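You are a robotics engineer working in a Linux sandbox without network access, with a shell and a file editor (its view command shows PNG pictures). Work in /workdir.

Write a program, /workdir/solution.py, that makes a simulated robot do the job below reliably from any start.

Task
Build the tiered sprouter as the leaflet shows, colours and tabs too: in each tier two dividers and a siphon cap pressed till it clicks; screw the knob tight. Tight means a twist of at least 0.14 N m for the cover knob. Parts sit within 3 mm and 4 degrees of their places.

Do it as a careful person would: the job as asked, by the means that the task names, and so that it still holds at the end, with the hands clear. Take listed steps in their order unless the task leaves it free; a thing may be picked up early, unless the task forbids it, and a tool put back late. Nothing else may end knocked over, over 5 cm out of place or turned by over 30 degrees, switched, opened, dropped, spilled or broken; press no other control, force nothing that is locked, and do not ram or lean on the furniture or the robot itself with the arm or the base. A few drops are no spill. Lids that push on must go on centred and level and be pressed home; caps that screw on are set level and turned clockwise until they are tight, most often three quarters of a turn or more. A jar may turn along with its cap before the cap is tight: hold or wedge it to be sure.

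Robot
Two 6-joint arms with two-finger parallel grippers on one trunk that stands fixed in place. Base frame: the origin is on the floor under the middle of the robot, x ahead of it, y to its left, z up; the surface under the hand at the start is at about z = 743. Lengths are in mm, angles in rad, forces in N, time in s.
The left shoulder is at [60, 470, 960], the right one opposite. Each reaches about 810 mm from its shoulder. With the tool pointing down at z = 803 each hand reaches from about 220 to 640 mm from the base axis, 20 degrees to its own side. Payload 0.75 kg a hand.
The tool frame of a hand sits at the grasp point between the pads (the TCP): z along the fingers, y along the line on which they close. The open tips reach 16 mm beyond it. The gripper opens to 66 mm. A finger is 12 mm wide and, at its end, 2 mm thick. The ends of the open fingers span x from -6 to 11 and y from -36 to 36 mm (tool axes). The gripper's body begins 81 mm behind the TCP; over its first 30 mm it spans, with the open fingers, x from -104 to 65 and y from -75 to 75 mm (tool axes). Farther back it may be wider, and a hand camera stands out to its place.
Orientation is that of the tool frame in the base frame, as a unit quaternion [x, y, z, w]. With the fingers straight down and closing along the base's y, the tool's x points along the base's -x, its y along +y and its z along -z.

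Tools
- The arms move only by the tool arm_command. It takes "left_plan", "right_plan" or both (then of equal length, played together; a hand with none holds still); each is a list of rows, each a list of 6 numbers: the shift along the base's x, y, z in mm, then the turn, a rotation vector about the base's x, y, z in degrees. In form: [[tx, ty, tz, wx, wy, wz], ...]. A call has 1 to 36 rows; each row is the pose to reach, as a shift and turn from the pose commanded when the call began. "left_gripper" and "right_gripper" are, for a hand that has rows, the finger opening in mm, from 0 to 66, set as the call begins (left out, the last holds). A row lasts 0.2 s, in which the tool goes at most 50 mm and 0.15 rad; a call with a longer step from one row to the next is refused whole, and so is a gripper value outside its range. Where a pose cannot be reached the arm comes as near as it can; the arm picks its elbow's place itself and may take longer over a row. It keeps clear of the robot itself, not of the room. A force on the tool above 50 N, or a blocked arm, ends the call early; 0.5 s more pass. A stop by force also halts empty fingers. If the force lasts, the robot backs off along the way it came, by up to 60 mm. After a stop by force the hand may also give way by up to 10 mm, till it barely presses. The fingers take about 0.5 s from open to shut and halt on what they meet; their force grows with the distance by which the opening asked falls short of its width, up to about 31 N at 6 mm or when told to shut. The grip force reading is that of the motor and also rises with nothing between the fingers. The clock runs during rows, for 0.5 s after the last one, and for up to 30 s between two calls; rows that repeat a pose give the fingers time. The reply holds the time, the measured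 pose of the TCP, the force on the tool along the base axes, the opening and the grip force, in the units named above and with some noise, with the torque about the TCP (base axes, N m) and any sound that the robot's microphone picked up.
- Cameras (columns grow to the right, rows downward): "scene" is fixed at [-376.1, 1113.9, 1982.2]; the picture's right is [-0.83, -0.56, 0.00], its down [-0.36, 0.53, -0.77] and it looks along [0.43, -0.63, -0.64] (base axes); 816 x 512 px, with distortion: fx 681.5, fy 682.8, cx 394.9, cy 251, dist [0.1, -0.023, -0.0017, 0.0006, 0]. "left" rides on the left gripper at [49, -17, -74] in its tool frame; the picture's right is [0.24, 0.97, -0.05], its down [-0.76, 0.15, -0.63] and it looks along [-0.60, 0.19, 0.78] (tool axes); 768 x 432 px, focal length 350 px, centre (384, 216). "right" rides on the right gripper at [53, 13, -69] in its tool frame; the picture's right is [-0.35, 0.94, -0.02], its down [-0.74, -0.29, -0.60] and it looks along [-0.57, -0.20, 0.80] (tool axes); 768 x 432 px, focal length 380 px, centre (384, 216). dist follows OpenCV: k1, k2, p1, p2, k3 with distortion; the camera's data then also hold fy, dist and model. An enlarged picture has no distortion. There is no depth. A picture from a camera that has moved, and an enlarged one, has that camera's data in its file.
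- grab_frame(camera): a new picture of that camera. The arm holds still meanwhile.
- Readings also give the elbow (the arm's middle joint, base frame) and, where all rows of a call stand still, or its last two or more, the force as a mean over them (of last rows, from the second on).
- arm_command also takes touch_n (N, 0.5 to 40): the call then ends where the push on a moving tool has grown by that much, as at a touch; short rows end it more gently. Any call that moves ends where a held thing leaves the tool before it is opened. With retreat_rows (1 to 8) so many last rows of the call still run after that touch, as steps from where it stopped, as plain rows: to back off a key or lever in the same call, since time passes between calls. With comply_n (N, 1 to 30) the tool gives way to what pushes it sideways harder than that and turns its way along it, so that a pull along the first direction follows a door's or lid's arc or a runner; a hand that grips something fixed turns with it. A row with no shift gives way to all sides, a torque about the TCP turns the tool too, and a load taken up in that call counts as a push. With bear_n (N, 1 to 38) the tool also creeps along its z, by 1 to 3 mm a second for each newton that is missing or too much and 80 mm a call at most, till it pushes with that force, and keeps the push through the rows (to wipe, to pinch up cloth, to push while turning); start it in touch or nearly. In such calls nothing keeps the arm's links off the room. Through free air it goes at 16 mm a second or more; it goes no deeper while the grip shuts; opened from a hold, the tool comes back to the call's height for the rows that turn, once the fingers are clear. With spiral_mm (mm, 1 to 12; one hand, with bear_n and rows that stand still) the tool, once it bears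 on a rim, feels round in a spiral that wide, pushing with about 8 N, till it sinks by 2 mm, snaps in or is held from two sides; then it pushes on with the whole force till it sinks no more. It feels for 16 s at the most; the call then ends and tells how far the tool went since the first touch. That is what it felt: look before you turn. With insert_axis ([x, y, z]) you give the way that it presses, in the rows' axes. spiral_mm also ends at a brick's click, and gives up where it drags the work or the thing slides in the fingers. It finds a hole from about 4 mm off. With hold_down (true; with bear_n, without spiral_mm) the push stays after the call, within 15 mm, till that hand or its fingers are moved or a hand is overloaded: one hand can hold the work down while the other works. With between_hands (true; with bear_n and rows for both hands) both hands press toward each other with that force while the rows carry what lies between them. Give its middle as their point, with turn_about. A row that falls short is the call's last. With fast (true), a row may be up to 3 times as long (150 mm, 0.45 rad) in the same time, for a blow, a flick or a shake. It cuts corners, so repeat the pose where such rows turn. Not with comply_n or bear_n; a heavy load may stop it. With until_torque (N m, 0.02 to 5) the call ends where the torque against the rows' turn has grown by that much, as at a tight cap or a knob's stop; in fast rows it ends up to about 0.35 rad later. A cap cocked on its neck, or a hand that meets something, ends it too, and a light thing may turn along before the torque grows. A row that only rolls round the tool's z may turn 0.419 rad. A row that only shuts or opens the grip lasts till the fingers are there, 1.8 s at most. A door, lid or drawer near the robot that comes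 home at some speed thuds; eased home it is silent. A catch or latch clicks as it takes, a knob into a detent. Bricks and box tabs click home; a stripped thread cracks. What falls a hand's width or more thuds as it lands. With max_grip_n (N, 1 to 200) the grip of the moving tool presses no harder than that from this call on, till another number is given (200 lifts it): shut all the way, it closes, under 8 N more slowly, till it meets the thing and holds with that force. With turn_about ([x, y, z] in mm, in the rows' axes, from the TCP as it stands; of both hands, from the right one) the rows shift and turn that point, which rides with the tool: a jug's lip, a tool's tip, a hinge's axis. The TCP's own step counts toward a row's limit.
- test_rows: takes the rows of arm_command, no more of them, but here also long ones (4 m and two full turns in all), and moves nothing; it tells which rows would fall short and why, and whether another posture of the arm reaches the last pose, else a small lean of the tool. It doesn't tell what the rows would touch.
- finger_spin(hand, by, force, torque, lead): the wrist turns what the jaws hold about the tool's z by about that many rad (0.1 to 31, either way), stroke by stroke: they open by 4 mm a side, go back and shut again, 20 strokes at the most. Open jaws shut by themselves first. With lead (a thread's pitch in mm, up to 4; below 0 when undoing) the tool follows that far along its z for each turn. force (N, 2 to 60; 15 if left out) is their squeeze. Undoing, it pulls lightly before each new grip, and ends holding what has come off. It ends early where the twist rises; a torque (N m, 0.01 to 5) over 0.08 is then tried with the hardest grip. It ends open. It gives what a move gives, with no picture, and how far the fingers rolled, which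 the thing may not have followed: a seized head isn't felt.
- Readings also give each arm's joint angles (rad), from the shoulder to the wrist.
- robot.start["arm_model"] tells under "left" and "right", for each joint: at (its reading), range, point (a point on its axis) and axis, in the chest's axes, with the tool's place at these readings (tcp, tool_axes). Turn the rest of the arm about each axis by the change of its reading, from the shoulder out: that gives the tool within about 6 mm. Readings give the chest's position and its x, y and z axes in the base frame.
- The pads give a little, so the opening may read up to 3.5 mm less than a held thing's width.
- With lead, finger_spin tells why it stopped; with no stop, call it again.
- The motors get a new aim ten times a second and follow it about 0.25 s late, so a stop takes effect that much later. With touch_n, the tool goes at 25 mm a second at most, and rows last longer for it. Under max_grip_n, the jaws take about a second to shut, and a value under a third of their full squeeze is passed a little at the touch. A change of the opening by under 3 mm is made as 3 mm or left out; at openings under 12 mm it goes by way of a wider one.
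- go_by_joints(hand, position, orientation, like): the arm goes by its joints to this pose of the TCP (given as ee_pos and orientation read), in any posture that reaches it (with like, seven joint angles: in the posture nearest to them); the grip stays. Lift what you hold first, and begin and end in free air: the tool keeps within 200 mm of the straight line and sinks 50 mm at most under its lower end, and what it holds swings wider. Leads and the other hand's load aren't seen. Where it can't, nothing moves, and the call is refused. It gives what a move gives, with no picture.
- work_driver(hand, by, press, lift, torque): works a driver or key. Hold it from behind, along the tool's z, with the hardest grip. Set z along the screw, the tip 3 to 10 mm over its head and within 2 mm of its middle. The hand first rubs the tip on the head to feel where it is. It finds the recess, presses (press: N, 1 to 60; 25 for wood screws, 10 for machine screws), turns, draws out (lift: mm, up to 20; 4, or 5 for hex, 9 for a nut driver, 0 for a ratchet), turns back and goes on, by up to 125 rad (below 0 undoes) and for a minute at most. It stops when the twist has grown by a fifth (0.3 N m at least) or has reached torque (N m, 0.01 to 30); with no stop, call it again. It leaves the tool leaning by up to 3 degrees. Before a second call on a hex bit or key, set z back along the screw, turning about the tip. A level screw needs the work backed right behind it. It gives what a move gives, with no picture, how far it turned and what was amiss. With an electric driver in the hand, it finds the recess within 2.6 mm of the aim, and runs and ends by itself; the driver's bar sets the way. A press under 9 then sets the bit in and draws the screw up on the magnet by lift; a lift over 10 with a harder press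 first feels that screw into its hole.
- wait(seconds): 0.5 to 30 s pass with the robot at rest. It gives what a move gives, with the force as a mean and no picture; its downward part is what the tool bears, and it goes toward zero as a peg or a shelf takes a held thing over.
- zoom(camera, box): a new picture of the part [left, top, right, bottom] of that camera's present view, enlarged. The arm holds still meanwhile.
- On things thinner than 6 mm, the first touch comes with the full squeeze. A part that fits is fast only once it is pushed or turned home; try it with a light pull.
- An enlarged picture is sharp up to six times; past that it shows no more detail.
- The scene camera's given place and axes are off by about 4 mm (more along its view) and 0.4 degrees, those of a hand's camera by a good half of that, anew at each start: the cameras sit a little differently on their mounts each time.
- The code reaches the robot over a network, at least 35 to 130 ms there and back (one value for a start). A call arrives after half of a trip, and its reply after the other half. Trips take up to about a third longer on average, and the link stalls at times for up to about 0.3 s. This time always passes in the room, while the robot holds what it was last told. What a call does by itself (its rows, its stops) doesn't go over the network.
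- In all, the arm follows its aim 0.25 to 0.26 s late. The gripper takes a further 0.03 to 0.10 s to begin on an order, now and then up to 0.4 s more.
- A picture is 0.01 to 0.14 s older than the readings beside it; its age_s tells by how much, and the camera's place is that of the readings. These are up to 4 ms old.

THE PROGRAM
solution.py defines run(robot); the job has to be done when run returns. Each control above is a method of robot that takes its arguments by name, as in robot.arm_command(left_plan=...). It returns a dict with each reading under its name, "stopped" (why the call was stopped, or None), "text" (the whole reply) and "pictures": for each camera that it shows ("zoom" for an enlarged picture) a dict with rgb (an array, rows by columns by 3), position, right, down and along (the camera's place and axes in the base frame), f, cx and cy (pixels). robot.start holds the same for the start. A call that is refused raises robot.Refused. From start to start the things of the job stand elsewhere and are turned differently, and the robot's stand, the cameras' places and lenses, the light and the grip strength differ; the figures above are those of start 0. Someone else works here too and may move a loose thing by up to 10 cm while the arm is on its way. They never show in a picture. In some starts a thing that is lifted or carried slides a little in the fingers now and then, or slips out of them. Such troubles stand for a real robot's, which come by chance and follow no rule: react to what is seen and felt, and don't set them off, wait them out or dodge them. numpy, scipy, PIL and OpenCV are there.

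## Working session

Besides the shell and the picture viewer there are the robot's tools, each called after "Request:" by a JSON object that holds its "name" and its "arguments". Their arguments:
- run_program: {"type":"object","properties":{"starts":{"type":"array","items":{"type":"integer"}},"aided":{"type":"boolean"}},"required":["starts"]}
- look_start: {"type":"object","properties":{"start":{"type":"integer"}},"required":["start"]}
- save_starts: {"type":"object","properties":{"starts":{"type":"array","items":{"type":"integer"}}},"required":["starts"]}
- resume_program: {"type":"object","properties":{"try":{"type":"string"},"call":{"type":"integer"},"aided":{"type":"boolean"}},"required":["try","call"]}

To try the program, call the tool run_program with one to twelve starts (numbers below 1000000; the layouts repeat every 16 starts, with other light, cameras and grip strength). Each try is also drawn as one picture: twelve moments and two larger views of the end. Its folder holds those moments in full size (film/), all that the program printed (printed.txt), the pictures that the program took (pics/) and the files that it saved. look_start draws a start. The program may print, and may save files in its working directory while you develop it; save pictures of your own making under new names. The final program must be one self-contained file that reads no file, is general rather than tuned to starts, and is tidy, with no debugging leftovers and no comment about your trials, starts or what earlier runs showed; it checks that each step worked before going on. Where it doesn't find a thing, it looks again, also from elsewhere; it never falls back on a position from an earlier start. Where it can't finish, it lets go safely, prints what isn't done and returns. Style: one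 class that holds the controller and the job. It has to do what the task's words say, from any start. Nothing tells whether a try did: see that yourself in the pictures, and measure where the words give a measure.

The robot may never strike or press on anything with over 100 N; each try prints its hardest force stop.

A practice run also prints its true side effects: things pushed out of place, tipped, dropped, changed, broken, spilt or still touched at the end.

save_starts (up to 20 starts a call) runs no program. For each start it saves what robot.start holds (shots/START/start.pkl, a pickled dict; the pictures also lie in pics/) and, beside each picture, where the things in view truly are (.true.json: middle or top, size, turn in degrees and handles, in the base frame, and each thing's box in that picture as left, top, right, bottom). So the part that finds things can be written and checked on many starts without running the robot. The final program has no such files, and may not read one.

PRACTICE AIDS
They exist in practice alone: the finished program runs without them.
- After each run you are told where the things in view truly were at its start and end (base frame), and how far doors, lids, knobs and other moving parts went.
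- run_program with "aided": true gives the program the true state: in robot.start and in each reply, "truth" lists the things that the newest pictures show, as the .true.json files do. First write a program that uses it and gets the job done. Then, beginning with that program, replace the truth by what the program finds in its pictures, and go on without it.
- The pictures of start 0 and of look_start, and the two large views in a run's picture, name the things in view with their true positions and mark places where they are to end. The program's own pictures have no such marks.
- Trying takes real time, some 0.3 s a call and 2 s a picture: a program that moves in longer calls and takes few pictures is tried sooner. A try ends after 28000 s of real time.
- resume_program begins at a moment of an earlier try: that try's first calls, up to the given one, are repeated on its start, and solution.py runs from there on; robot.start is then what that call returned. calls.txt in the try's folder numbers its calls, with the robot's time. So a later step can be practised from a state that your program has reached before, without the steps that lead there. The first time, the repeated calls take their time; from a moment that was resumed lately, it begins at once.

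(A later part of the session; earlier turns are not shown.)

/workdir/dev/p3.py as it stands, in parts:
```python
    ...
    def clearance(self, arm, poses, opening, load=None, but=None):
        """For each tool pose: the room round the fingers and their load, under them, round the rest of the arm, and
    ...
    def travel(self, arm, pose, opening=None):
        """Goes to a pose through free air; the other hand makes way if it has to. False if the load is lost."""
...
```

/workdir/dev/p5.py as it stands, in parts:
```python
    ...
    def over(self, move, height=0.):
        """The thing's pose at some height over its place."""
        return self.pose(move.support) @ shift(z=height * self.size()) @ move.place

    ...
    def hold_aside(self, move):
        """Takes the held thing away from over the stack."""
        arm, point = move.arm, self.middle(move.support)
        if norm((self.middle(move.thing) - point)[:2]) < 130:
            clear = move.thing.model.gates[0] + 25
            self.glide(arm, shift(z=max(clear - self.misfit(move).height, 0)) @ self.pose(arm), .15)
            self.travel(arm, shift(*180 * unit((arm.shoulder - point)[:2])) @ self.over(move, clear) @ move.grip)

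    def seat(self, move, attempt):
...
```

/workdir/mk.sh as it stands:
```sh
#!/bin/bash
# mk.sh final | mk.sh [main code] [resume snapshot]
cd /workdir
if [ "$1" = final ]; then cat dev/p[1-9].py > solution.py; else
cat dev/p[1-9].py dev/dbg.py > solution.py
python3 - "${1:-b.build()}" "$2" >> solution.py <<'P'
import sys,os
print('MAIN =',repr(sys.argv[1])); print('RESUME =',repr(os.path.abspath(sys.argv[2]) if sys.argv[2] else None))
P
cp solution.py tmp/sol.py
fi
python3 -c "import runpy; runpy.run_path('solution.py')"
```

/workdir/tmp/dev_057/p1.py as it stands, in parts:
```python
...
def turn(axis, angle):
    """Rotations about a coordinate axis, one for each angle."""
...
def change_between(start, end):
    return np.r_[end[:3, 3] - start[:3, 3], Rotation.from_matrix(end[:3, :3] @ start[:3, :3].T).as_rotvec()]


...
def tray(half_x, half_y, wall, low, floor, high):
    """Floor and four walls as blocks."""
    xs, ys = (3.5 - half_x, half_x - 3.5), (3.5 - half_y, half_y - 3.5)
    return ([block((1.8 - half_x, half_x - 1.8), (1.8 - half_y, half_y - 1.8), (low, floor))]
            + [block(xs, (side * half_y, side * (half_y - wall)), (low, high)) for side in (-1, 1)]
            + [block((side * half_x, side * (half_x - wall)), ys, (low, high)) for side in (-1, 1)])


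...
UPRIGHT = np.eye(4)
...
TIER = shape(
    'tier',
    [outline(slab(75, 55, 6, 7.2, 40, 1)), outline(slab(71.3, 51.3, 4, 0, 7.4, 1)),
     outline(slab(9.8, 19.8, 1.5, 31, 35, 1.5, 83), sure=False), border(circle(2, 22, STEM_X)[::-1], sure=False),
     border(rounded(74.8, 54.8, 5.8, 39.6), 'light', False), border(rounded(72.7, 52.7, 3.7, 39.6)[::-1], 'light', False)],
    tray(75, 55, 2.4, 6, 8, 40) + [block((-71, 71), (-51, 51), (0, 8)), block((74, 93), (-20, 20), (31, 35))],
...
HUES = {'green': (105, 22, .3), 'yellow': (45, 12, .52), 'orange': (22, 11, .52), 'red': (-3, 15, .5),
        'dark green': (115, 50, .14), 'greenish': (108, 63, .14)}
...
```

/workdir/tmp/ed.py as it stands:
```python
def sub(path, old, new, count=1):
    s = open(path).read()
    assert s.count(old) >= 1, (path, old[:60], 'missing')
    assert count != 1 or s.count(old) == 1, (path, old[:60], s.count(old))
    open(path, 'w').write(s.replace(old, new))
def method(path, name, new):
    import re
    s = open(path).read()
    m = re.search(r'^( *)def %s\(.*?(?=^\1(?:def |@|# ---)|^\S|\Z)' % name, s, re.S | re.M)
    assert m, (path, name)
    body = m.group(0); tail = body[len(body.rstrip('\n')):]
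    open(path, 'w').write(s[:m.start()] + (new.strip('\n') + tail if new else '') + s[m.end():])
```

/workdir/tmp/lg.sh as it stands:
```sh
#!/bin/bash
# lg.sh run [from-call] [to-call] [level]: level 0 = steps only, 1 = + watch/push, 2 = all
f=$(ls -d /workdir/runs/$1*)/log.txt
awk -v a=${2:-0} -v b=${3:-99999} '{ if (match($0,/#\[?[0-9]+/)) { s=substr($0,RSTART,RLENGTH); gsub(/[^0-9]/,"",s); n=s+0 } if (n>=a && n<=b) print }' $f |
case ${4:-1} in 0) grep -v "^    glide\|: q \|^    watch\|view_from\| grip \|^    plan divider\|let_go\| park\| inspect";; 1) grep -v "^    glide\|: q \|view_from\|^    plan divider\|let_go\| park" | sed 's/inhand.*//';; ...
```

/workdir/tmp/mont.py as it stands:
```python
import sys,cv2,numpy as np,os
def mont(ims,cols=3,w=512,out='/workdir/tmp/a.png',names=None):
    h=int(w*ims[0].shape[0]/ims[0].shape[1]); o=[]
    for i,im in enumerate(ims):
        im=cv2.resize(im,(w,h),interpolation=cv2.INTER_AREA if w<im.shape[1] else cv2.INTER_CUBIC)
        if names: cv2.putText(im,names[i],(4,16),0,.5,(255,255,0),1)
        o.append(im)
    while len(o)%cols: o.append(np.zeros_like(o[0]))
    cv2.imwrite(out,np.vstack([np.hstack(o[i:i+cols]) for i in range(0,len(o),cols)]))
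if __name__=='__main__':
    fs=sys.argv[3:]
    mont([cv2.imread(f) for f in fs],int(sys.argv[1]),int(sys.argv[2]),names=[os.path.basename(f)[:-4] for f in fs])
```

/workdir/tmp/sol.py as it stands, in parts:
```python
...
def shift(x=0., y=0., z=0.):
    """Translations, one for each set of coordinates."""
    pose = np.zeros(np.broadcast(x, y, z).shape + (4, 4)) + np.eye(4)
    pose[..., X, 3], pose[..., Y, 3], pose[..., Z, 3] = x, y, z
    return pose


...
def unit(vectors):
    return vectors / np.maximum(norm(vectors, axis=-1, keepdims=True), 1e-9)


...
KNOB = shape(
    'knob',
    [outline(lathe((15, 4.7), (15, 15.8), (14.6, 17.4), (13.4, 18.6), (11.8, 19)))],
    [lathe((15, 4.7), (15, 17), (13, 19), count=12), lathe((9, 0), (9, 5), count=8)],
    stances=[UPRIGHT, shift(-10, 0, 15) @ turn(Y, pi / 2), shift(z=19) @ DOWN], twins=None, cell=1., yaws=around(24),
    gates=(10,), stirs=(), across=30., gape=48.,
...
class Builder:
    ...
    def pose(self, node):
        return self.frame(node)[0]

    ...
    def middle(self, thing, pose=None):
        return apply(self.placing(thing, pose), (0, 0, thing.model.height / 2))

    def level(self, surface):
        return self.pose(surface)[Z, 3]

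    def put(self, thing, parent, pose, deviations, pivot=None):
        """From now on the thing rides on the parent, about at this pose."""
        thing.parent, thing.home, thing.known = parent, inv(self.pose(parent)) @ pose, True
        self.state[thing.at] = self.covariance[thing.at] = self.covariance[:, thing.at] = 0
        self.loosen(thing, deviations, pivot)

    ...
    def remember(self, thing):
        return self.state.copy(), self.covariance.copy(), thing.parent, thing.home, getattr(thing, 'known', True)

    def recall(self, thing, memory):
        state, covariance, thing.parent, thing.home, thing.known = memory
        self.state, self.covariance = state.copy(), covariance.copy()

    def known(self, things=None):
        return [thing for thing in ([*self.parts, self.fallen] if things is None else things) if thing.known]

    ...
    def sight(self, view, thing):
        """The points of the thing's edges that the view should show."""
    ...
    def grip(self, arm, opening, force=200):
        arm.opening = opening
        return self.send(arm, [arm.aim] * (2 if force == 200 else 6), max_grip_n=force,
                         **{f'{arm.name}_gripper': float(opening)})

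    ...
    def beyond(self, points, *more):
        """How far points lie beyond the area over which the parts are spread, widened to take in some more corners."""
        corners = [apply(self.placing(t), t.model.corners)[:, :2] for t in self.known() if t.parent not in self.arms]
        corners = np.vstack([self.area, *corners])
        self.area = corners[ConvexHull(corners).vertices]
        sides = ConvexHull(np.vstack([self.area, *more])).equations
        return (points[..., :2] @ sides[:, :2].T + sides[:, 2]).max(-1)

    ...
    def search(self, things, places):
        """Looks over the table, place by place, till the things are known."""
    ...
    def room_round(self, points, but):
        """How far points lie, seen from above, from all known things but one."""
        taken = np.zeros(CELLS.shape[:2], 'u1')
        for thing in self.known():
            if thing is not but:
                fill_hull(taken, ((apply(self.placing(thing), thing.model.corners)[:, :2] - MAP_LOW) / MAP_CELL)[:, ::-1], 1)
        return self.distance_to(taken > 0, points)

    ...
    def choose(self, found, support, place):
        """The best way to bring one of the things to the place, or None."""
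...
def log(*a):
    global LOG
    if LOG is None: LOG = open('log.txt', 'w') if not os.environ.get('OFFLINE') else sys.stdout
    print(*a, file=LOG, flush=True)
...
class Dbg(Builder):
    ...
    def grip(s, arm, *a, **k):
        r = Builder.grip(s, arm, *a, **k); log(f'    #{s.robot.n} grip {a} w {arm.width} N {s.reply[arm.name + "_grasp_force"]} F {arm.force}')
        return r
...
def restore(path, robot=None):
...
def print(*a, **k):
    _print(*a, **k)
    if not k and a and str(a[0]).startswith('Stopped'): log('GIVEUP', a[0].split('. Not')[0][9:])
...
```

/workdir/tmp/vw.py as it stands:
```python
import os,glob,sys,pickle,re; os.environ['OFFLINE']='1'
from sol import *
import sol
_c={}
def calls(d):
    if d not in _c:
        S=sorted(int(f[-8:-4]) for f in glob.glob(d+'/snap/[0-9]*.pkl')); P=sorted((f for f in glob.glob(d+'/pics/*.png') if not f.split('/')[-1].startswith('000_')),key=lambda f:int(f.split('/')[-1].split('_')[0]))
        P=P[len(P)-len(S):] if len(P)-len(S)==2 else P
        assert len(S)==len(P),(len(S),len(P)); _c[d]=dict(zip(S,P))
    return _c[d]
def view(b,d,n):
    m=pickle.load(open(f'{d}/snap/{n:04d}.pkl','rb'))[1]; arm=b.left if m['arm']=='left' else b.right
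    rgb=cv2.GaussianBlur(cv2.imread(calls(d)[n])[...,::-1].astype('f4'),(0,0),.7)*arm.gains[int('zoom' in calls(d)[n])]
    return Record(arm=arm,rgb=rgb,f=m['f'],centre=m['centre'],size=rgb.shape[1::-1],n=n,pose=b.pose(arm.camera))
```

```bash
cd /workdir && R=runs/060_start159; python3 tmp/mont.py 2 768 $R/ov/0820.jpg $R/ov/0821.jpg $R/ov/0841.jpg $R/ov/0842.jpg; sed -n 278,330p dev/p1.py
```

```text
    'tier',
    [outline(slab(75, 55, 6, 7.2, 40, 1)), outline(slab(71.3, 51.3, 4, 0, 7.4, 1)),
     outline(slab(9.8, 19.8, 1.5, 31, 35, 1.5, 83), sure=False), border(circle(2, 22, STEM_X)[::-1], sure=False),
     border(rounded(74.8, 54.8, 5.8, 39.6), 'light', False), border(rounded(72.7, 52.7, 3.7, 39.6)[::-1], 'light', False)],
    tray(75, 55, 2.4, 6, 8, 40) + [block((-71, 71), (-51, 51), (0, 8)), block((74, 93), (-20, 20), (31, 35))],
    stances=[UPRIGHT], twins=UPRIGHT[None], cell=3., yaws=around(72), gates=(6,), stirs=(3, 5), across=2.4,
    gape=22.,
    grips=pinches(product([shift(0, 53.8, 19), shift(0, -53.8, 19), shift(-73.8, 0, 19) @ turn(Z, pi / 2)], BOTH_WAYS),
                  TILTS))
COVER = shape(
    'cover',
    [outline(slab(75, 55, 6, 6, 10, .3)), border(rounded(74.9, 54.9, 6, 10), 'light'),
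     border(rounded(75, 55, 6, 6), 'crease', False), outline(slab(71.3, 51.3, 4, 0, 7, .5), sure=False)]
    + [border(rounded(1, 30, .01, 10, x)[::-1], sure=False) for x in (-56, -48, -40, 40, 48, 56)],
    [np.vstack([rounded(75, 55, 6, z) for z in (6, 10)]), block((-70, 70), (-50, 50), (0, 8)),
     lathe((11, 9), (11, 21), count=12), lathe((3.2, 20), (3.2, 31), count=8)],
    ridges=tray(75, 55, 5, 10, 10, 10)[1:],
    stances=[UPRIGHT], twins=BOTH_WAYS, cell=2.5, yaws=around(90)[:45], gates=(6,), stirs=(3, 5), across=22.,
    gape=42., grips=pinches(turn(Z, around(16)) @ shift(z=11.5), TILTS[1:-1]))
DIVIDER = shape(
    'divider',
    [border(rounded(2, 51.3, .01, 24)), outline(block((-2, 2), (-51.3, 51.3), (0, 24)), sure=False)],
    [block((-2, 2), (-51.3, 51.3), (0, 24))], ridges=[block((-2, 2), (-51.3, 51.3), (24,))],
    stances=[UPRIGHT], twins=BOTH_WAYS, cell=1.4, yaws=around(180)[:90], gates=(32, 18), stirs=(3, 4.5), across=4.,
    gape=17., play=(1.5, .2, 2, .01, .04, .006),
    grips=pinches(product(shift(0, (-16, 0, 16), 14), turn(Z, [-pi / 2, pi / 2])), TILTS))
FALLEN = shape(
    'fallen divider',
    [outline(block((-12, 12), (-51.3, 51.3), (0, 4)), sure=False), border(rounded(12, 51.3, .01, 4))],
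    [block((-12, 12), (-51.3, 51.3), (0, 4))],
    stances=[shift(z=9), shift(z=9) @ turn(Y, .7), shift(z=9) @ turn(Y, -.7), shift(z=41)], twins=UPRIGHT[None], cell=2.,
    yaws=around(120)[:60], across=24., gape=36.,
    grips=pinches(product(shift(0, (-44, -35, -26, 26, 35, 44), .5), turn(Z, [-pi / 2, pi / 2])), (-8, 0, 8)))
CAP = shape(
    'cap',
    [outline(lathe((8, 0), (8, 17), (5, 20)), 'redder'), border(circle(4.3, 0), 'light'),
     border(circle(5, 20), 'crease'), border(circle(8, 17), 'crease')],
    [lathe((8, 0), (8, 17), (5, 20), count=12)],
    stances=[UPRIGHT, shift(-10, 0, 8) @ turn(Y, pi / 2), shift(z=20) @ DOWN], twins=None, cell=.8, yaws=around(24),
    gates=(12,), stirs=(3, 5, 7), across=16., gape=30., grips=pinches(turn(Z, around(16)) @ shift(z=10), TILTS))
KNOB = shape(
    'knob',
    [outline(lathe((15, 4.7), (15, 15.8), (14.6, 17.4), (13.4, 18.6), (11.8, 19)))],
    [lathe((15, 4.7), (15, 17), (13, 19), count=12), lathe((9, 0), (9, 5), count=8)],
    stances=[UPRIGHT, shift(-10, 0, 15) @ turn(Y, pi / 2), shift(z=19) @ DOWN], twins=None, cell=1., yaws=around(24),
    gates=(10,), stirs=(), across=30., gape=48.,
    grips=pinches(turn(Z, around(16)) @ shift(z=6), TILTS) @ shift(TIP[X]))
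FINGERS = {side: finger(side) for side in (-1, 1)}


def gap_to(model, points, filled=True):
    """How far points in the model's frame lie outside it (a lower bound; below zero inside), its hollows filled or not."""
    planes, starts = (model.hull, [0]) if filled else (model.planes, model.starts)
```

View /workdir/tmp/a.png

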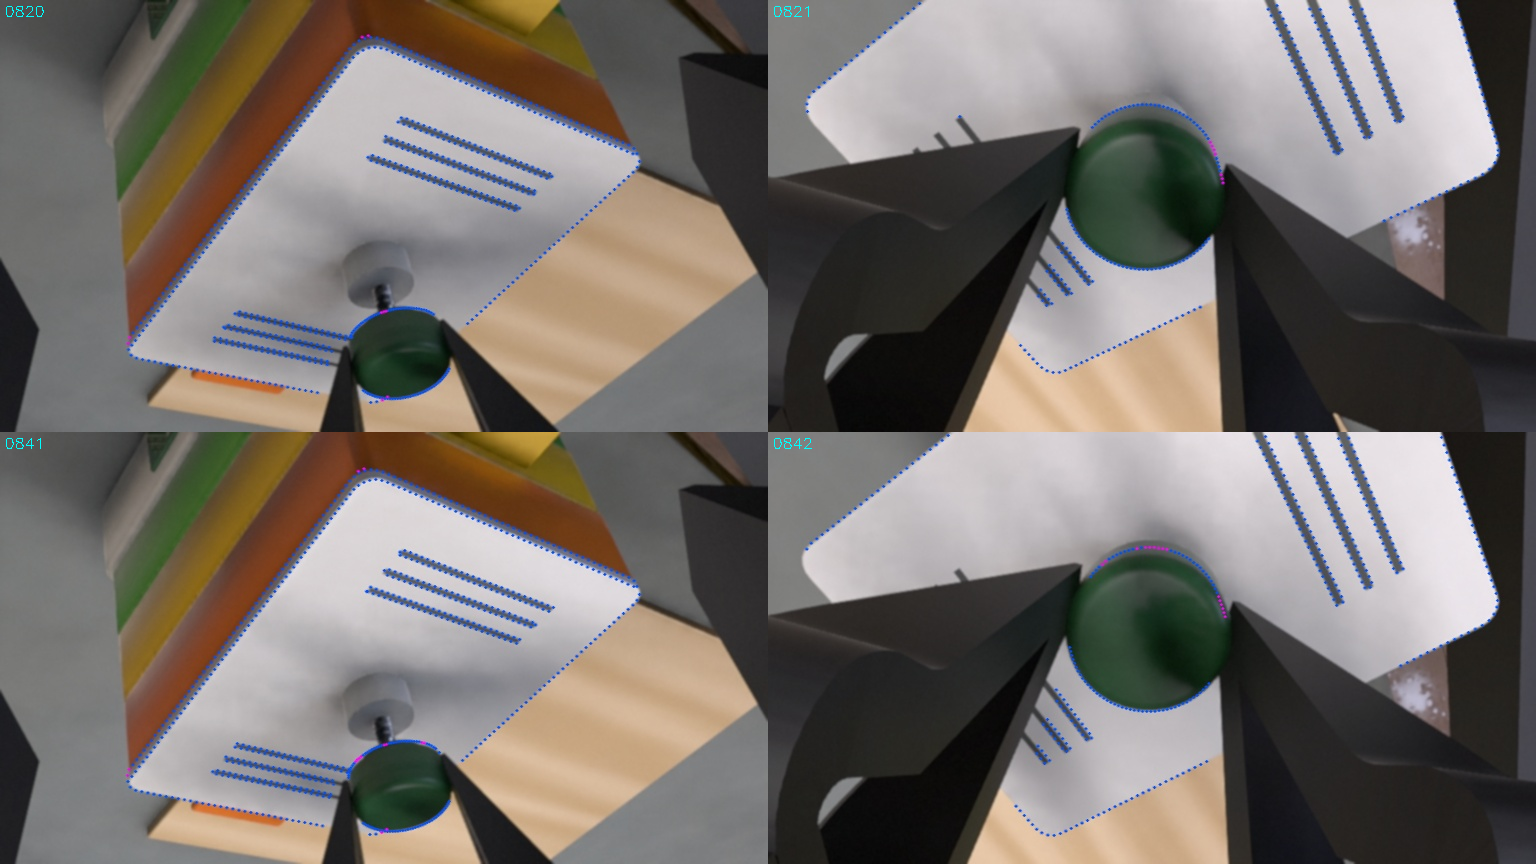

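```bash
cd /workdir && cat > tmp/t24.py <<'E'
import re,glob,cv2,numpy as np,sys
T=[]
for s in (151,153,155,156,158,159):
    d=f'runs/060_start{s}'
    L=[re.search(r'#\[(\d+), (\d+)\]',l).groups() for l in open(d+'/log.txt') if re.search(r'#\[\d+, \d+\] .. knob',l)]
    col=[]
    for n in (L[0][0],L[0][1],L[1][1]):
        im=cv2.imread(f'{d}/ov/{int(n):04d}.jpg'); f=im.astype(int)
        g=((f[...,1]>f[...,2]+12)&(f[...,1]<110)&(f[...,1]>f[...,0]+5)&(f[...,0]>f[...,2]-8)).astype('u1')
        g=cv2.morphologyEx(g,cv2.MORPH_OPEN,np.ones((15,15)))
        dt=cv2.distanceTransform(g,cv2.DIST_L2,5); y,x=np.unravel_index(dt.argmax(),dt.shape)
        r=110 if n!=L[0][0] else 80
        col.append(cv2.resize(cv2.getRectSubPix(im,(2*r,2*r),(float(x),float(y))),(310,310)))
    T.append(np.vstack(col))
cv2.imwrite('tmp/a.png',np.hstack(T))
E
python3 tmp/t24.py
```

```text
(no output)
```

View /workdir/tmp/a.png

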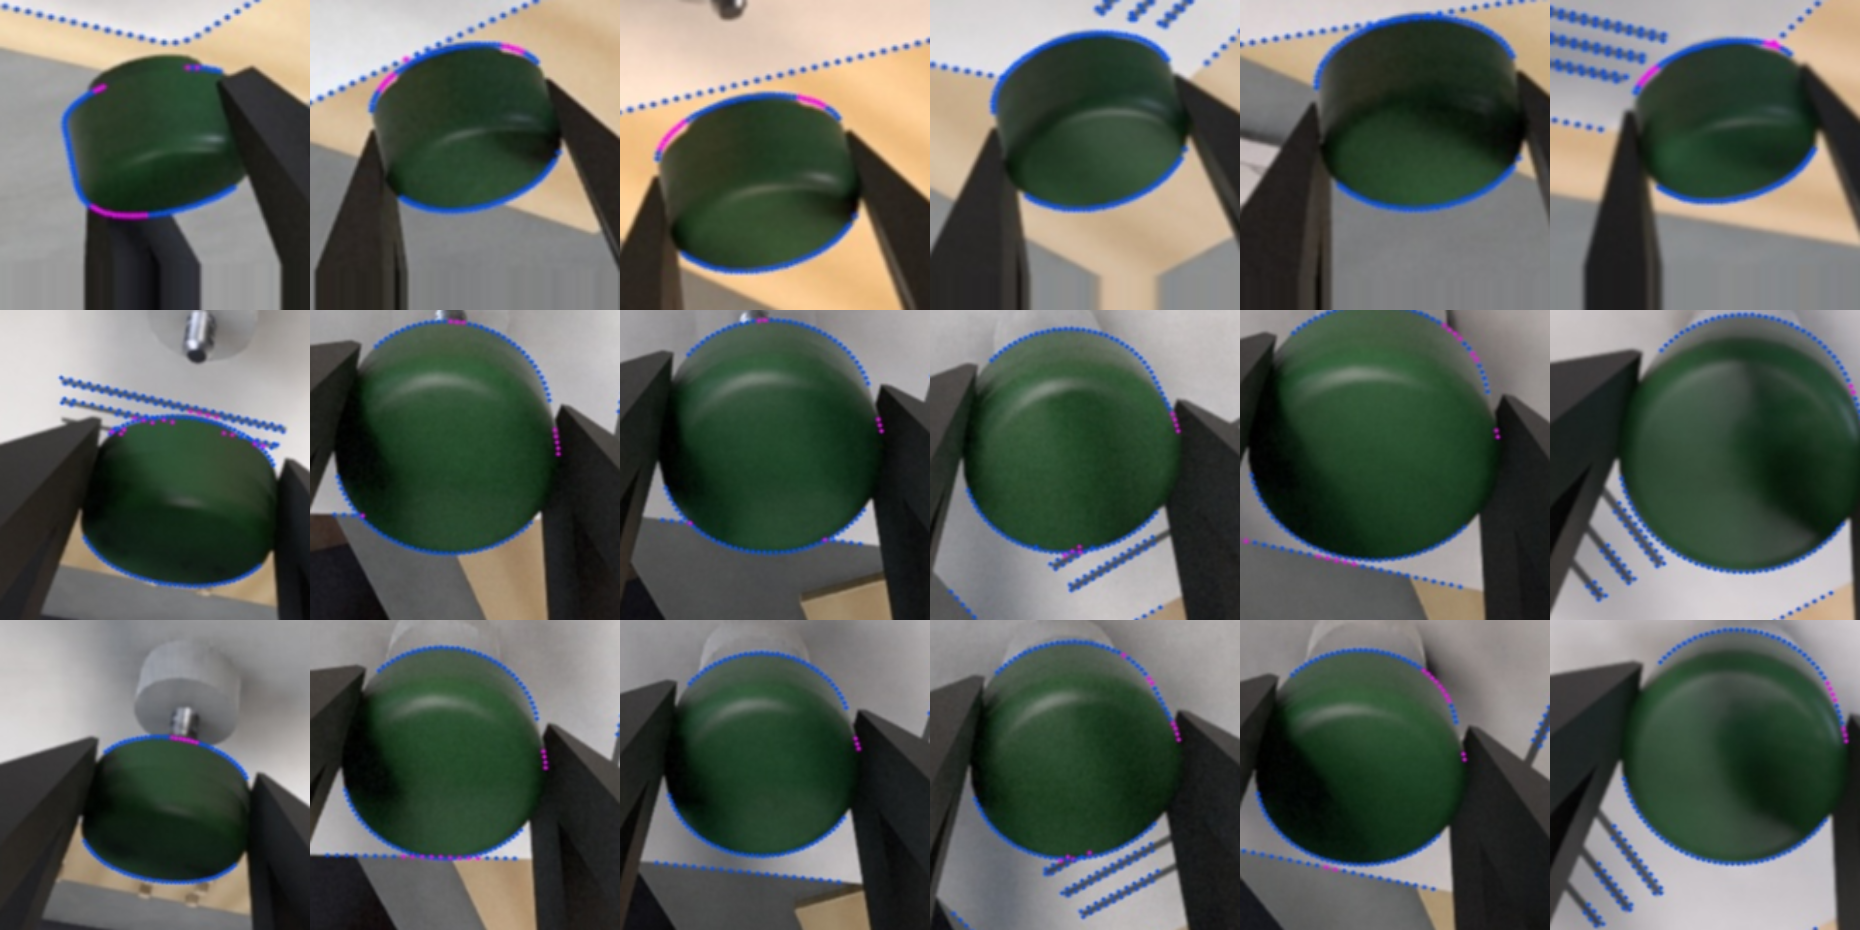

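```bash
cd /workdir && grep -n "TILTS =" dev/p1.py; grep -n -A5 "^def pinches" dev/p1.py; cd tmp; cat > t25.py <<'E'
import sys,glob,time,os
os.environ['OFFLINE']='1'
from sol import *
import sol
rng=np.random.default_rng(1); B=sol.Builder
full=KNOB.grips.copy(); half=full[full[:,Z,X]<.01]
print('>',len(full),len(half))
for f in sorted(glob.glob('/workdir/runs/0[56][790]_start*/snap/add_*.pkl')):
    b,m=restore(f)
    ch,sup,place=m['args']
    if ch[0] is not b.knob or not b.knob.known: continue
    t=b.knob; p0=b.middle(t); out=[]
    for k in range(8):
        if k:
            for _ in range(50):
                p=p0[:2]+rng.uniform(-90,90,2)
                if b.room_round(p[None],t)[0]>22 and b.beyond(p[None])[0]<20: break
            b.put(t,b.board,shift(*p,b.level(b.board)),(1,1,1,0,0,0))
        r=[]
        for g in (full,half):
            t.model.grips=g
            mv=B.choose(b,[t],sup,place)
            r.append(mv and (round(float(mv.cost),1),round(np.degrees(np.arcsin(mv.grip[Z,X])))))
        if r[0]!=r[1] and (k==0 or not r[1] or r[1][0]>r[0][0]+1): out.append((k,b.middle(t).round()[:2].tolist(),r))
    if out: print('>',f[-30:-17],out)
E
python3 t25.py | grep '^>' | cut -c1-330
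```

```text
262:TILTS = (-32, -24, -16, -8, 0, 8, 16, 24, 32)
243:def pinches(places, tilts):
244-    """Poses of the fingertips with their lowest point at the places, closing along their y and tilted about it."""
245-    tilts = radians(tilts)
246-    return product(places, shift(z=5 * abs(np.sin(tilts))) @ turn(Y, tilts), DOWN)
247-
248-
> 144 80
> 059_start139/ [(0, [291.0, 389.0], [(1.6, 8), (1.8, -8)])]
> 059_start142/ [(0, [237.0, 475.0], [(1.5, 8), (1.9, -16)]), (2, [214.0, 471.0], [(2.1, 24), (3.3, -32)])]
> 059_start143/ [(0, [260.0, 336.0], [(1.7, 8), (1.8, -8)])]
> 059_start144/ [(0, [289.0, 351.0], [(1.7, 8), (1.7, 0)])]
> 060_start155/ [(0, [291.0, 389.0], [(1.6, 8), (1.7, 0)])]
> 060_start156/ [(0, [270.0, 360.0], [(1.6, 8), (1.7, 0)])]
> 060_start158/ [(0, [237.0, 475.0], [(1.7, 16), (2.1, -16)])]
> 060_start159/ [(0, [260.0, 337.0], [(1.7, 8), (1.8, -8)])]
> 060_start161/ [(0, [427.0, 374.0], [(2.2, 16), (2.3, -16)])]
```

```bash
cd /workdir && cat > tmp/e.py <<'E'
from ed import *
sub('dev/p5.py','''            self.travel(arm, shift(*180 * unit((arm.shoulder - point)[:2])) @ self.over(move, clear) @ move.grip)
''','''            poses = shift(*180 * unit((arm.shoulder - point)[:2]), (0, 30, 60, 90)) @ self.over(move, clear) @ move.grip
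            room = self.clearance(arm, poses, arm.width, move.thing)
            self.travel(arm, poses[np.minimum(room.fingers, room.body).clip(max=20).argmax()])
''')
E
PYTHONPATH=tmp python3 tmp/e.py; ./mk.sh; W=175 tmp/lg.sh 060_start161 81 104 2 | head -32; echo; W=175 tmp/lg.sh 060_start160 574 594 2 | head -24; echo;  W=175 tmp/lg.sh 060_start159 338 356 2 | head -20
```

```text
  #[81] l base: q 0.94 sc 0.86 sh 0.79 su 2 at [343. -18. 756.] err [7.8 2.  3.3] yaw 0.5 tilt 0.1/0
#81 t=175 add ['green tier'] base [0.0, 0.0, 36.0]
    plan green tier: right cost 2.4 tilts 0 0 w 2.6 goal [343. -19. 772.] lean 0 yaw 165 cpu 0.0
#81 t=175 view_from left [342.6, -18.97, 765.99] 310 40 -1.05 .
#82 t=177 pick .
  #[84] r green tier: q 0.90 sc 0.88 sh 0.30 su 1 at [ 526. -260.  764.] err [6.3 1.7 3. ] yaw 0.1 tilt 0.1/0
    glide x1 off [0.4 0.1 1.1] [0.4 0.4 0.2] F [2.3 2.1 3. ] w 22.0
  #[86] r green tier: q 0.91 sc 0.79 sh 0.25 su 1 at [ 526. -260.  764.] err [5.7 1.5 2.9] yaw 0.2 tilt 0.1/0
    glide x1 off [-0.  -0.7 -0.6] [0.3 0.4 0.1] F [3.8 1.9 2.3] w 22.0
    #88 grip (0,) w 2.5 N 32.1 F [3.1 2.8 4.9]
    glide x1 off [-1.6 -0.7 -4.3] [-0.   0.1  0.2] F [ 9.2  5.7 -4.6] w 2.5
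#89 t=190 seat . 0
  #[90] l base: q 0.96 sc 0.87 sh 0.96 su 1 at [343. -18. 757.] err [7.6 1.9 3.6] yaw 0.4 tilt 0.1/0
  #91 arm_command: stopped in row 8 (right hand): the held thing left the tool; the commanded pose is now the measured one 
    !! lag [ -205.   -85.   109.     0.    -0. -1525.] [-0.5  0.1  0. ]
    #92 grip (0,) w 0.0 N 24.9 F [-0.5 -0.2 -0.6]
#92 t=194 lose green tier
#92 t=194 put_back right
  #92 seat FAILED
#92 t=194 search ['green tier'] .
#92 t=194 view_from right [450.55, -200.79, 742.31] 330 68
    !! lag [  0.  -2. -44.   7.  17. -11.] [-0.6  0.5 -3.3]
  #[95] r base: q 0.98 sc 0.84 sh 0.88 su 1 at [343. -18. 757.] err [7.6 2.1 3.6] yaw 0.4 tilt 0.1/0
  #[95] r yellow tier: q 0.84 sc 0.63 sh 0.56 su 7 at [ 377. -258.  764.] err [9.7 1.6 2.8] yaw -1.1 tilt 0.1/0
#95 t=197 view_from right [400.0, -240.0, 742.33] 330 68
  #[97] r yellow tier: q 0.67 sc 0.68 sh 0.73 su 4 at [ 377. -258.  764.] err [9.5 1.6 2.9] yaw -1.1 tilt 0.1/0
  #[97] r yellow tier: q 0.67 sc 0.68 sh 0.73 su 4 at [ 377. -258.  764.] err [9.5 1.6 2.9] yaw -1.1 tilt 0.1/0
#97 t=200 view_from right [540.0, -220.0, 742.33] 330 68
  #[99] r cover: q 0.88 sc 0.47 sh 0.63 su 0 at [515. 147. 759.] err [7.6 1.3 3.8] yaw 0.4 tilt 0.1/0
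#99 t=204 view_from right [450.0, -300.0, 742.34] 330 68
  #[101] r yellow tier: q 0.96 sc 0.73 sh 0.56 su 3 at [ 377. -258.  764.] err [9.5 1.6 3. ] yaw -1.1 tilt 0.0/0
  #[101] r base: q 0.99 sc 0.58 sh 0.62 su 4 at [344. -18. 756.] err [9.4 2.5 3.4] yaw 0.5 tilt 0.0/0

#574 t=814 add ['cover'] orange tier [0.0, 0.0, 34.0]
    plan cover: left cost 1.8 tilts 0 0 w 22.0 goal [345.  37. 882.] lean 0 yaw 150 cpu 0.0
#574 t=814 park left
#575 t=818 view_from right [345.14, 36.76, 877.89] 310 40 1.06 .
#576 t=819 pick .
  #[578] l cover: q 0.99 sc 1.00 sh 0.46 su 1 at [360. 252. 768.] err [ 2.5 -0.8  1.3] yaw 0.0 tilt 0.0/0
    glide x1 off [ 0.1 -0.6  0.5] [-0.1 -0.1 -0.2] F [ 0.8 -1.8  2.6] w 41.6
  #[580] l cover: q 0.99 sc 1.00 sh 0.30 su 0 at [361. 252. 768.] err [ 2.5 -0.7  1.2] yaw 0.2 tilt 0.0/0
    glide x1 off [ 0.3 -0.1 -0.6] [0.6 0.2 0.3] F [-1.8 -0.2  1.6] w 41.6
    #582 grip (0,) w 21.3 N 30.8 F [ 0.4 -0.7  1.6]
    glide x1 off [-2.   1.1 -4.1] [0.1 0.2 0.1] F [ 5.  -3.  -7.1] w 21.3
#583 t=829 seat . 0
  #[584] r orange tier: q 0.98 sc 0.89 sh 0.74 su 4 at [338.  40. 868.] err [ 1.4 -0.3 -0.2] yaw -0.1 tilt 0.1/0
  #585 arm_command: stopped in row 7 (left hand): the held thing left the tool; the commanded pose is now the measured one heard: thud
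    !! lag [ 241. -354.  567.    5. -211.  817.] [-2.5  1.5 -1.8]
    #586 grip (0,) w 0.0 N 24.2 F [-1.1  0.6 -1.3]
#586 t=833 lose cover
#586 t=833 put_back left
  #586 seat FAILED
#586 t=833 search ['cover'] .
#586 t=833 view_from left [371.42, 186.15, 752.45] 330 68
  #[589] l cover: q 1.00 sc 0.98 sh 0.70 su 0 at [363. 247. 769.] err [ 2.  -0.4  1.8] yaw 0.0 tilt 0.3/0
    plan cover: left cost 1.8 tilts 0 0 w 22.0 goal [346.  35. 882.] lean 0 yaw 150 cpu 0.0
#589 t=836 view_from right [346.13, 35.17, 877.85] 310 40 1.06 .

#338 t=557 add ['yellow tier'] green tier [0.0, 0.0, 34.0]
    plan yellow tier: left cost 2.1 tilts 0 0 w 2.5 goal [315. -10. 816.] lean 0 yaw -164 cpu 0.0
#338 t=557 park left
#339 t=563 view_from right [315.36, -9.93, 811.63] 310 40 1.06 .
#341 t=565 pick .
  #[344] l yellow tier: q 0.95 sc 0.87 sh 0.36 su 1 at [484. 244. 773.] err [ 3.4 -3.1 -1.3] yaw -0.5 tilt 0.1/0
    glide x1 off [-0.7  0.3  1.1] [ 0.1 -0.1 -0. ] F [ 2.  -1.6  2.4] w 22.0
  #[346] l yellow tier: q 0.97 sc 0.69 sh 0.26 su 0 at [484. 244. 773.] err [ 3.1 -2.9 -1.3] yaw -0.3 tilt 0.1/0
    glide x3 off [ 0.4 -0.8 -0.6] [ 0.2  0.3 -0.4] F [ 2.4 -0.5  0.6] w 22.0
    #350 grip (0,) w 2.5 N 23.9 F [-1.7  0.5  0.5]
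  #351 arm_command: stopped in row 6 (left hand): the held thing left the tool; the commanded pose is now the measured one 
    glide x1 off [0.1 0.4 0.2] [-0.1 -0.5  0.1] F [-1.8  2.3  1. ] w 0.0
#351 t=580 lose yellow tier
  #351 pick FAILED
#351 t=580 search ['yellow tier'] .
#351 t=580 view_from left [488.32, 235.34, 752.3] 330 68
    !! lag [  4.  -8. -34. -10.  16.  -0.] [ 8.6 -3.9  1.1]
  #[354] l yellow tier: q 0.84 sc 0.83 sh 1.00 su 1 at [483. 245. 772.] err [ 3.1 -4.2 -1.6] yaw 0.3 tilt 0.4/0
#354 t=583 inspect yellow tier
#354 t=583 view_from left [486.8, 236.34, 772.35] 330 62 -0.5
```

```bash
cd /workdir && W=175 tmp/lg.sh 060_start161 101 122 2 | head -24; R=runs/060_start161; python3 tmp/mont.py 3 620 $R/ov/0095.jpg $R/ov/0097.jpg $R/ov/0099.jpg $R/ov/0101.jpg $R/ov/0103.jpg $R/ov/0105.jpg
```

```text
  #[101] r yellow tier: q 0.96 sc 0.73 sh 0.56 su 3 at [ 377. -258.  764.] err [9.5 1.6 3. ] yaw -1.1 tilt 0.0/0
  #[101] r base: q 0.99 sc 0.58 sh 0.62 su 4 at [344. -18. 756.] err [9.4 2.5 3.4] yaw 0.5 tilt 0.0/0
#101 t=207 view_from right [310.0, -270.0, 742.43] 330 68
  #[103] r yellow tier: q 0.88 sc 0.82 sh 0.84 su 2 at [ 376. -258.  764.] err [9.4 1.7 3.1] yaw -1.0 tilt 0.0/0
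  #[103] r green tier: q 0.94 sc 0.53 sh 0.32 su 4 at [ 504. -221.  767.] err [10.2  1.7  6.1] yaw -1.3 tilt 3.4/0
#103 t=210 view_from right [430.0, -410.0, 742.54] 330 68
  #[105] r yellow tier: q 0.96 sc 0.66 sh 0.71 su 1 at [ 376. -258.  764.] err [9.4 1.7 3.1] yaw -1.0 tilt 0.1/0
  #[105] r green tier: q 0.61 sc 0.66 sh 0.96 su 2 at [ 504. -221.  763.] err [9.5 1.6 1.9] yaw -0.5 tilt 0.2/0
#105 t=214 view_from left [420.0, 10.0, 742.55] 330 68
  #[108] l cover: q 0.89 sc 0.94 sh 0.69 su 0 at [514. 147. 759.] err [7.5 1.4 4. ] yaw 0.4 tilt 0.1/0
  #[108] l base: q 0.95 sc 0.88 sh 0.51 su 15 at [343. -18. 756.] err [8.1 2.1 3.3] yaw 0.6 tilt 0.1/0
  #[108] l green tier: q 0.96 sc 0.71 sh 0.76 su 4 at [ 502. -205.  760.] err [ 7.8 17.7 -1.3] yaw 179.2 tilt 1.0/0
#108 t=220 inspect green tier
#108 t=220 view_from right [503.87, -214.7, 759.74] 330 62 0.52
  #[110] r green tier: q 0.71 sc 0.69 sh 0.94 su 8 at [ 498. -203.  764.] err [ 4.4 20.4  2.6] yaw 179.8 tilt 0.2/0
    mark green tier 0.0 0.78 flip 
#110 t=224 view_from right [500.58, -211.98, 763.61] 330 62 1.43
  #[112] r green tier: q 0.97 sc 0.79 sh 1.00 su 1 at [ 502. -221.  764.] err [8.4 1.8 3. ] yaw -0.2 tilt 0.1/0
    mark green tier 0.78 1.76  
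    plan green tier: right cost 2.2 tilts 0 0 w 2.6 goal [343. -19. 772.] lean 0 yaw 166 cpu 0.0
#112 t=227 view_from left [342.81, -18.83, 765.94] 310 40 -1.05 .
#113 t=230 pick .
  #[115] r green tier: q 0.87 sc 0.86 sh 0.34 su 0 at [ 502. -221.  764.] err [8.2 2.1 3.1] yaw 0.0 tilt 0.1/0
    glide x1 off [-0.  -0.3  0. ] [-0.2  0.2  0.1] F [1.7 0.4 2.4] w 22.6
```

View /workdir/tmp/a.png

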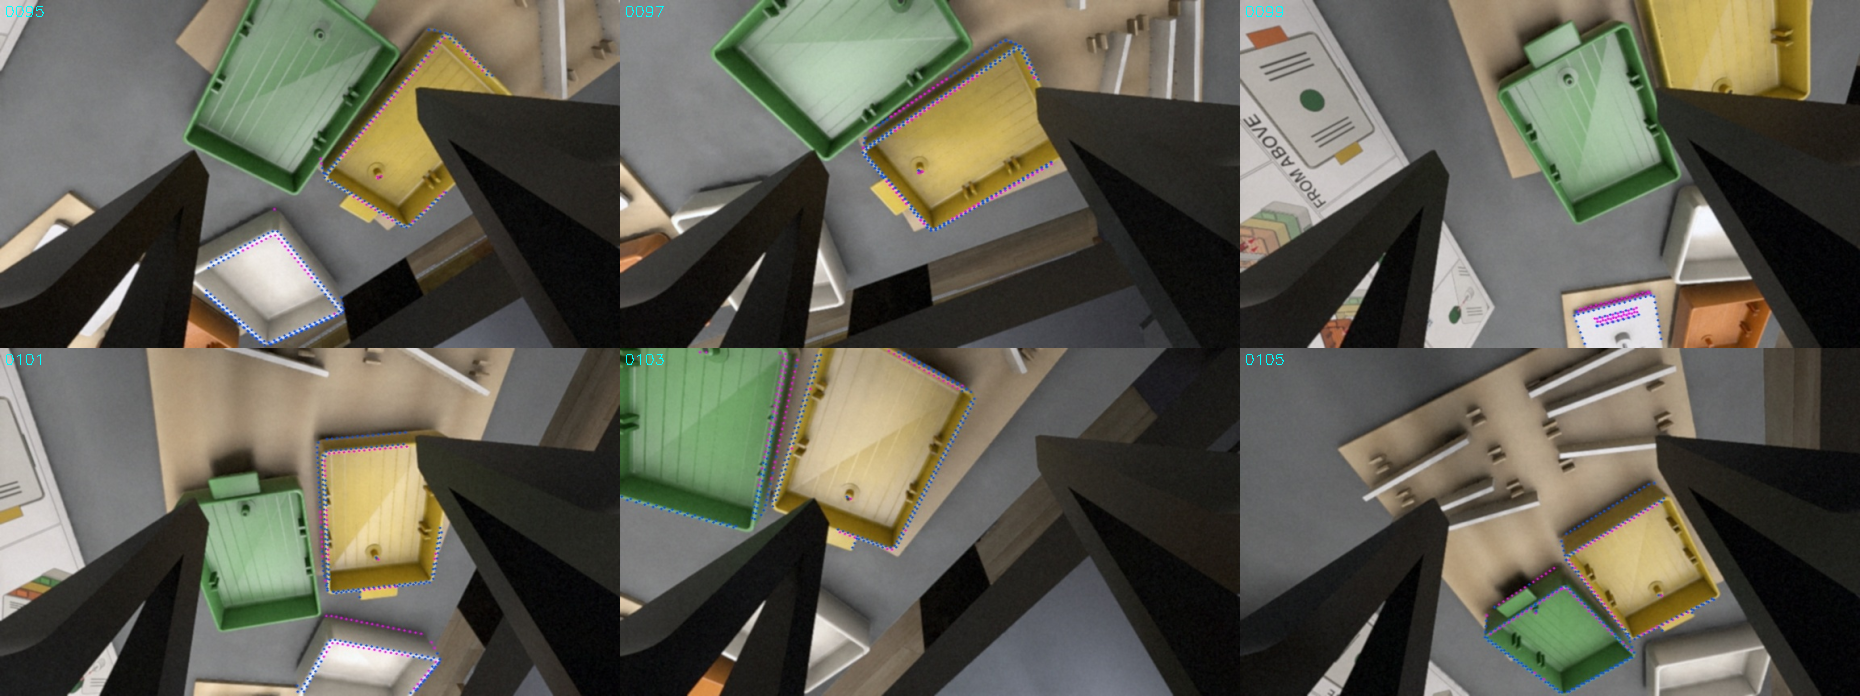

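```bash
cd /workdir && grep -n -B1 -A42 "^TONES\|^HUES" dev/p1.py | head -90
```

```text
345-
346:HUES = {'green': (105, 22, .3), 'yellow': (45, 12, .52), 'orange': (22, 11, .52), 'red': (-3, 15, .5),
347-        'dark green': (115, 50, .14), 'greenish': (108, 63, .14)}
348-
349-
350-def tone_measures(rgb, tone):
351-    """For each pixel: how surely it has the tone (0 to 1), and a value that drops where the tone ends."""
352-    hue, saturation, value = np.moveaxis(cv2.cvtColor(np.ascontiguousarray(rgb, 'f4'), cv2.COLOR_RGB2HSV), -1, 0)
353-    if tone in ('white', 'grey'):
354-        return ramp(saturation, .42, .26) * ramp(value, 25, 50), .6 * np.log(value + 20) - saturation
355-    if tone in ('light', 'crease'):
356-        return np.ones_like(value), np.log(value + 10)
357-    if tone in ('redder', 'ruddy'):
358-        redness = np.log((rgb[..., 0] + 4) / (rgb[..., 1] + 4))
359-        return ramp(redness + .4 * (tone == 'ruddy'), .25, .5), .7 * redness
360-    if tone in ('black', 'dark'):
361-        return ramp(value / (1 if tone == 'black' else 2), 75, 50), -np.log(value + 10)
362-    middle, width, least = HUES[tone]
363-    off = abs((hue - middle + 180) % 360 - 180)
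364-    level = saturation * value / (value + 10) * ramp(off, width + 14, width - 6)
365-    if tone == 'greenish':
366-        level += np.log(rgb + 4) @ (-.8, .8, -.3)
367-    return ramp(off, width + 3, width - 3) * ramp(saturation, least - .08, least + .08) * ramp(value, 12, 30), level
368-
369-
370-def colour_gains(pictures):
371-    """Gains for red, green and blue that make the nearly grey parts of the pictures grey."""
372-    colours = np.vstack([np.asarray(rgb, 'f4')[::6, ::6].reshape(-1, 3) for rgb in pictures])
373-    colours, gains = colours[(colours.min(1) > 50) & (colours.max(1) < 240)], np.ones(3, 'f4')
374-    for _ in range(3):
375-        greys = colours[(colours * gains).min(1) > .8 * (colours * gains).max(1)]
376-        if len(greys) > 200:
377-            gains = np.median(greys.mean(1, keepdims=True) / greys, 0)
378-    return gains
379-
380-
381-def project(view, points):
382-    """Pixels and camera coordinates of points in the room."""
383-    local = apply(inv(view.pose), points)
384-    return view.centre + view.f * local[..., :2] / np.maximum(local[..., 2:], 1), local
385-
386-
387-def in_picture(view, pixels, margin=3):
388-    return ((pixels > margin) & (pixels < np.array(view.size) - 1 - margin)).all(-1)
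```

```bash
cd /workdir/tmp && grep -n -A7 "^def tray" ../dev/p1.py; cat > t26.py <<'E'
import sys,time,io,contextlib
from vw import *
B=sol.Builder
part=int(sys.argv[1]); t00=time.time()
def variant(k):
    HUES['green']=(105,22,.3); TIER.ridges=None
    if k==2: TIER.ridges=tray(75,55,2.4,6,8,40)[1:]
def spot(b,v,t,k):
    variant(k); t.model.ridges=TIER.ridges
    if k==1: HUES['green']=(110,27,.16)
    r=B.spot(b,v,t,UPRIGHT); variant(0); return r
ds=sorted(glob.glob('/workdir/runs/0[56][790]_start*'))[::-1][part::2]
for d in ds:
    C=calls(d)
    for n in [n for n in C if 'zoom' not in C[n] and 10<n<112][::1 if '161' in d else 2]:
        if time.time()-t00>520: sys.exit()
        b,m=restore(f'{d}/snap/{n:04d}.pkl'); v=view(b,d,n)
        if v.pose[Z,3]<950: continue
        for t in b.tiers:
            tr=[x for x in m['truth'] if x['name']==t.name]
            if not tr or tr[0]['centre'][2]>b.level(b.table)+36: continue
            mem=b.remember(t)
            if not t.known:
                ref=[(o,x) for o in b.known(b.large) for x in m['truth'] if x['name'].endswith(o.name) and o.model is not TIER]
                if not ref: continue
                off=b.middle(ref[0][0])-ref[0][1]['centre']
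                b.put(t,b.board,shift(*(tr[0]['centre']+off)[:2],b.level(b.board))@turn(Z,radians(tr[0]['yaw']))@shift(-9),(1,1,1,0,0,0))
            sh=b.sight(v,t).share; p=b.pose(t); t.known=False
            if sh>.6:
                res=[]
                for k in range(3):
                    if k==1 and t.tone!='green': res.append(res[0]); continue
                    P=spot(b,v,t,k)
                    res.append((round(norm((P[0]-p)[:2,3])),round(abs((np.degrees(change_between(p,P[0])[5])+90)%180-90)),len(P)) if P else (99,99,0))
                print('>',d[-3:],n,t.tone,round(sh,2),*np.ravel(res),flush=True)
            b.recall(t,mem)
E
(python3 t26.py 0 | grep '^>' > o1.txt) & python3 t26.py 1 | grep '^>' > o2.txt; wait; cat o1.txt o2.txt | awk '{n[$4]++; for(k=0;k<3;k++){ ok=($(6+3*k)<10 && $(7+3*k)<7); s[$4,k]+=ok; none[$4,k]+=($(8+3*k)==0)}} END{for(t in n) print t,n[t],"good",s[t,0],s[t,1],s[t,2],"none",none[t,0],none[t,1],none[t,2]}'; cat o1.txt o2.txt | awk '$6>=10||$7>=7||$12>=10||$13>=7' | head -50
```

```text
212:def tray(half_x, half_y, wall, low, floor, high):
213-    """Floor and four walls as blocks."""
214-    xs, ys = (3.5 - half_x, half_x - 3.5), (3.5 - half_y, half_y - 3.5)
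215-    return ([block((1.8 - half_x, half_x - 1.8), (1.8 - half_y, half_y - 1.8), (low, floor))]
216-            + [block(xs, (side * half_y, side * (half_y - wall)), (low, high)) for side in (-1, 1)]
217-            + [block((side * half_x, side * (half_x - wall)), ys, (low, high)) for side in (-1, 1)])
218-
219-
orange 79 good 62 62 61 none 11 11 9
yellow 88 good 63 63 62 none 15 15 17
green 96 good 67 70 66 none 15 12 19
> 160 11 yellow 0.81 99 99 0 99 99 0 99 99 0
> 160 11 orange 1.0 99 99 0 99 99 0 99 99 0
> 160 15 yellow 0.76 99 99 0 99 99 0 99 99 0
> 160 15 orange 0.73 99 99 0 99 99 0 99 99 0
> 160 19 yellow 0.98 35 66 1 35 66 1 35 66 1
> 156 12 yellow 0.78 99 99 0 99 99 0 11 1 1
> 154 12 yellow 0.82 17 5 1 17 5 1 17 0 1
> 154 16 green 0.62 10 0 1 10 0 1 8 0 1
> 154 25 orange 0.93 99 99 0 99 99 0 99 99 0
> 154 38 green 1.0 99 99 0 99 99 0 99 99 0
> 154 38 yellow 1.0 99 99 0 99 99 0 99 99 0
> 154 38 orange 0.97 99 99 0 99 99 0 7 2 1
> 154 42 green 0.86 99 99 0 99 99 0 99 99 0
> 154 46 green 1.0 19 2 1 19 2 1 19 2 1
> 154 54 orange 0.89 3 2 1 3 2 1 16 2 1
> 152 12 green 0.67 2 2 1 2 2 1 99 99 0
> 148 17 yellow 1.0 99 99 0 99 99 0 99 99 0
> 148 21 green 1.0 99 99 0 99 99 0 99 99 0
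> 148 25 green 0.79 68 3 1 67 2 1 99 99 0
> 148 25 yellow 1.0 50 2 1 50 2 1 99 99 0
> 148 46 green 0.88 4 1 1 4 1 1 11 1 1
> 148 46 yellow 0.6 99 99 0 99 99 0 99 99 0
> 148 50 yellow 0.75 99 99 0 99 99 0 4 0 1
> 144 13 orange 0.64 99 99 0 99 99 0 99 99 0
> 144 21 yellow 1.0 40 54 1 40 54 1 99 99 0
> 142 16 green 0.91 3 5 1 3 5 1 99 99 0
> 142 49 orange 0.79 99 99 0 99 99 0 99 99 0
> 142 70 green 1.0 41 0 1 41 5 1 99 99 0
> 142 74 yellow 0.63 2 1 1 2 1 1 99 99 0
> 140 21 green 1.0 64 6 2 64 6 2 99 99 0
> 140 21 orange 0.97 21 3 2 21 3 2 22 2 1
> 140 38 yellow 1.0 73 6 1 73 6 1 99 99 0
> 138 12 yellow 0.83 18 3 1 18 3 1 18 3 1
> 138 25 orange 0.86 99 99 0 99 99 0 99 99 0
> 138 54 orange 0.88 0 2 1 0 2 1 16 2 1
> 136 30 green 0.86 99 99 0 99 99 0 99 99 0
> 136 34 orange 0.97 99 99 0 99 99 0 3 2 1
> 136 42 yellow 0.67 3 2 1 3 2 1 99 99 0
> 134 12 orange 1.0 10 1 1 10 1 1 10 1 1
> 161 17 green 0.92 99 99 0 99 99 0 99 99 0
> 161 17 yellow 0.8 99 99 0 99 99 0 99 99 0
> 161 21 yellow 1.0 8 1 1 8 1 1 10 4 1
> 161 32 green 0.65 10 0 1 10 0 1 7 0 1
> 161 95 green 0.82 99 99 0 3 2 1 1 2 1
> 161 97 green 0.66 99 99 0 99 99 0 4 2 1
> 161 99 green 0.79 99 99 0 1 2 1 1 2 1
> 161 101 green 0.71 99 99 0 3 2 1 1 2 1
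> 161 103 yellow 0.84 99 99 0 99 99 0 1 1 1
> 159 16 yellow 0.87 12 0 1 12 0 1 8 0 1
> 157 13 green 0.65 99 99 0 99 99 0 99 99 0
```

```bash
cd /workdir && ./mk.sh && df -h . | tail -1
```

```text
/dev/vda        252G   16G   66G  20% /
```

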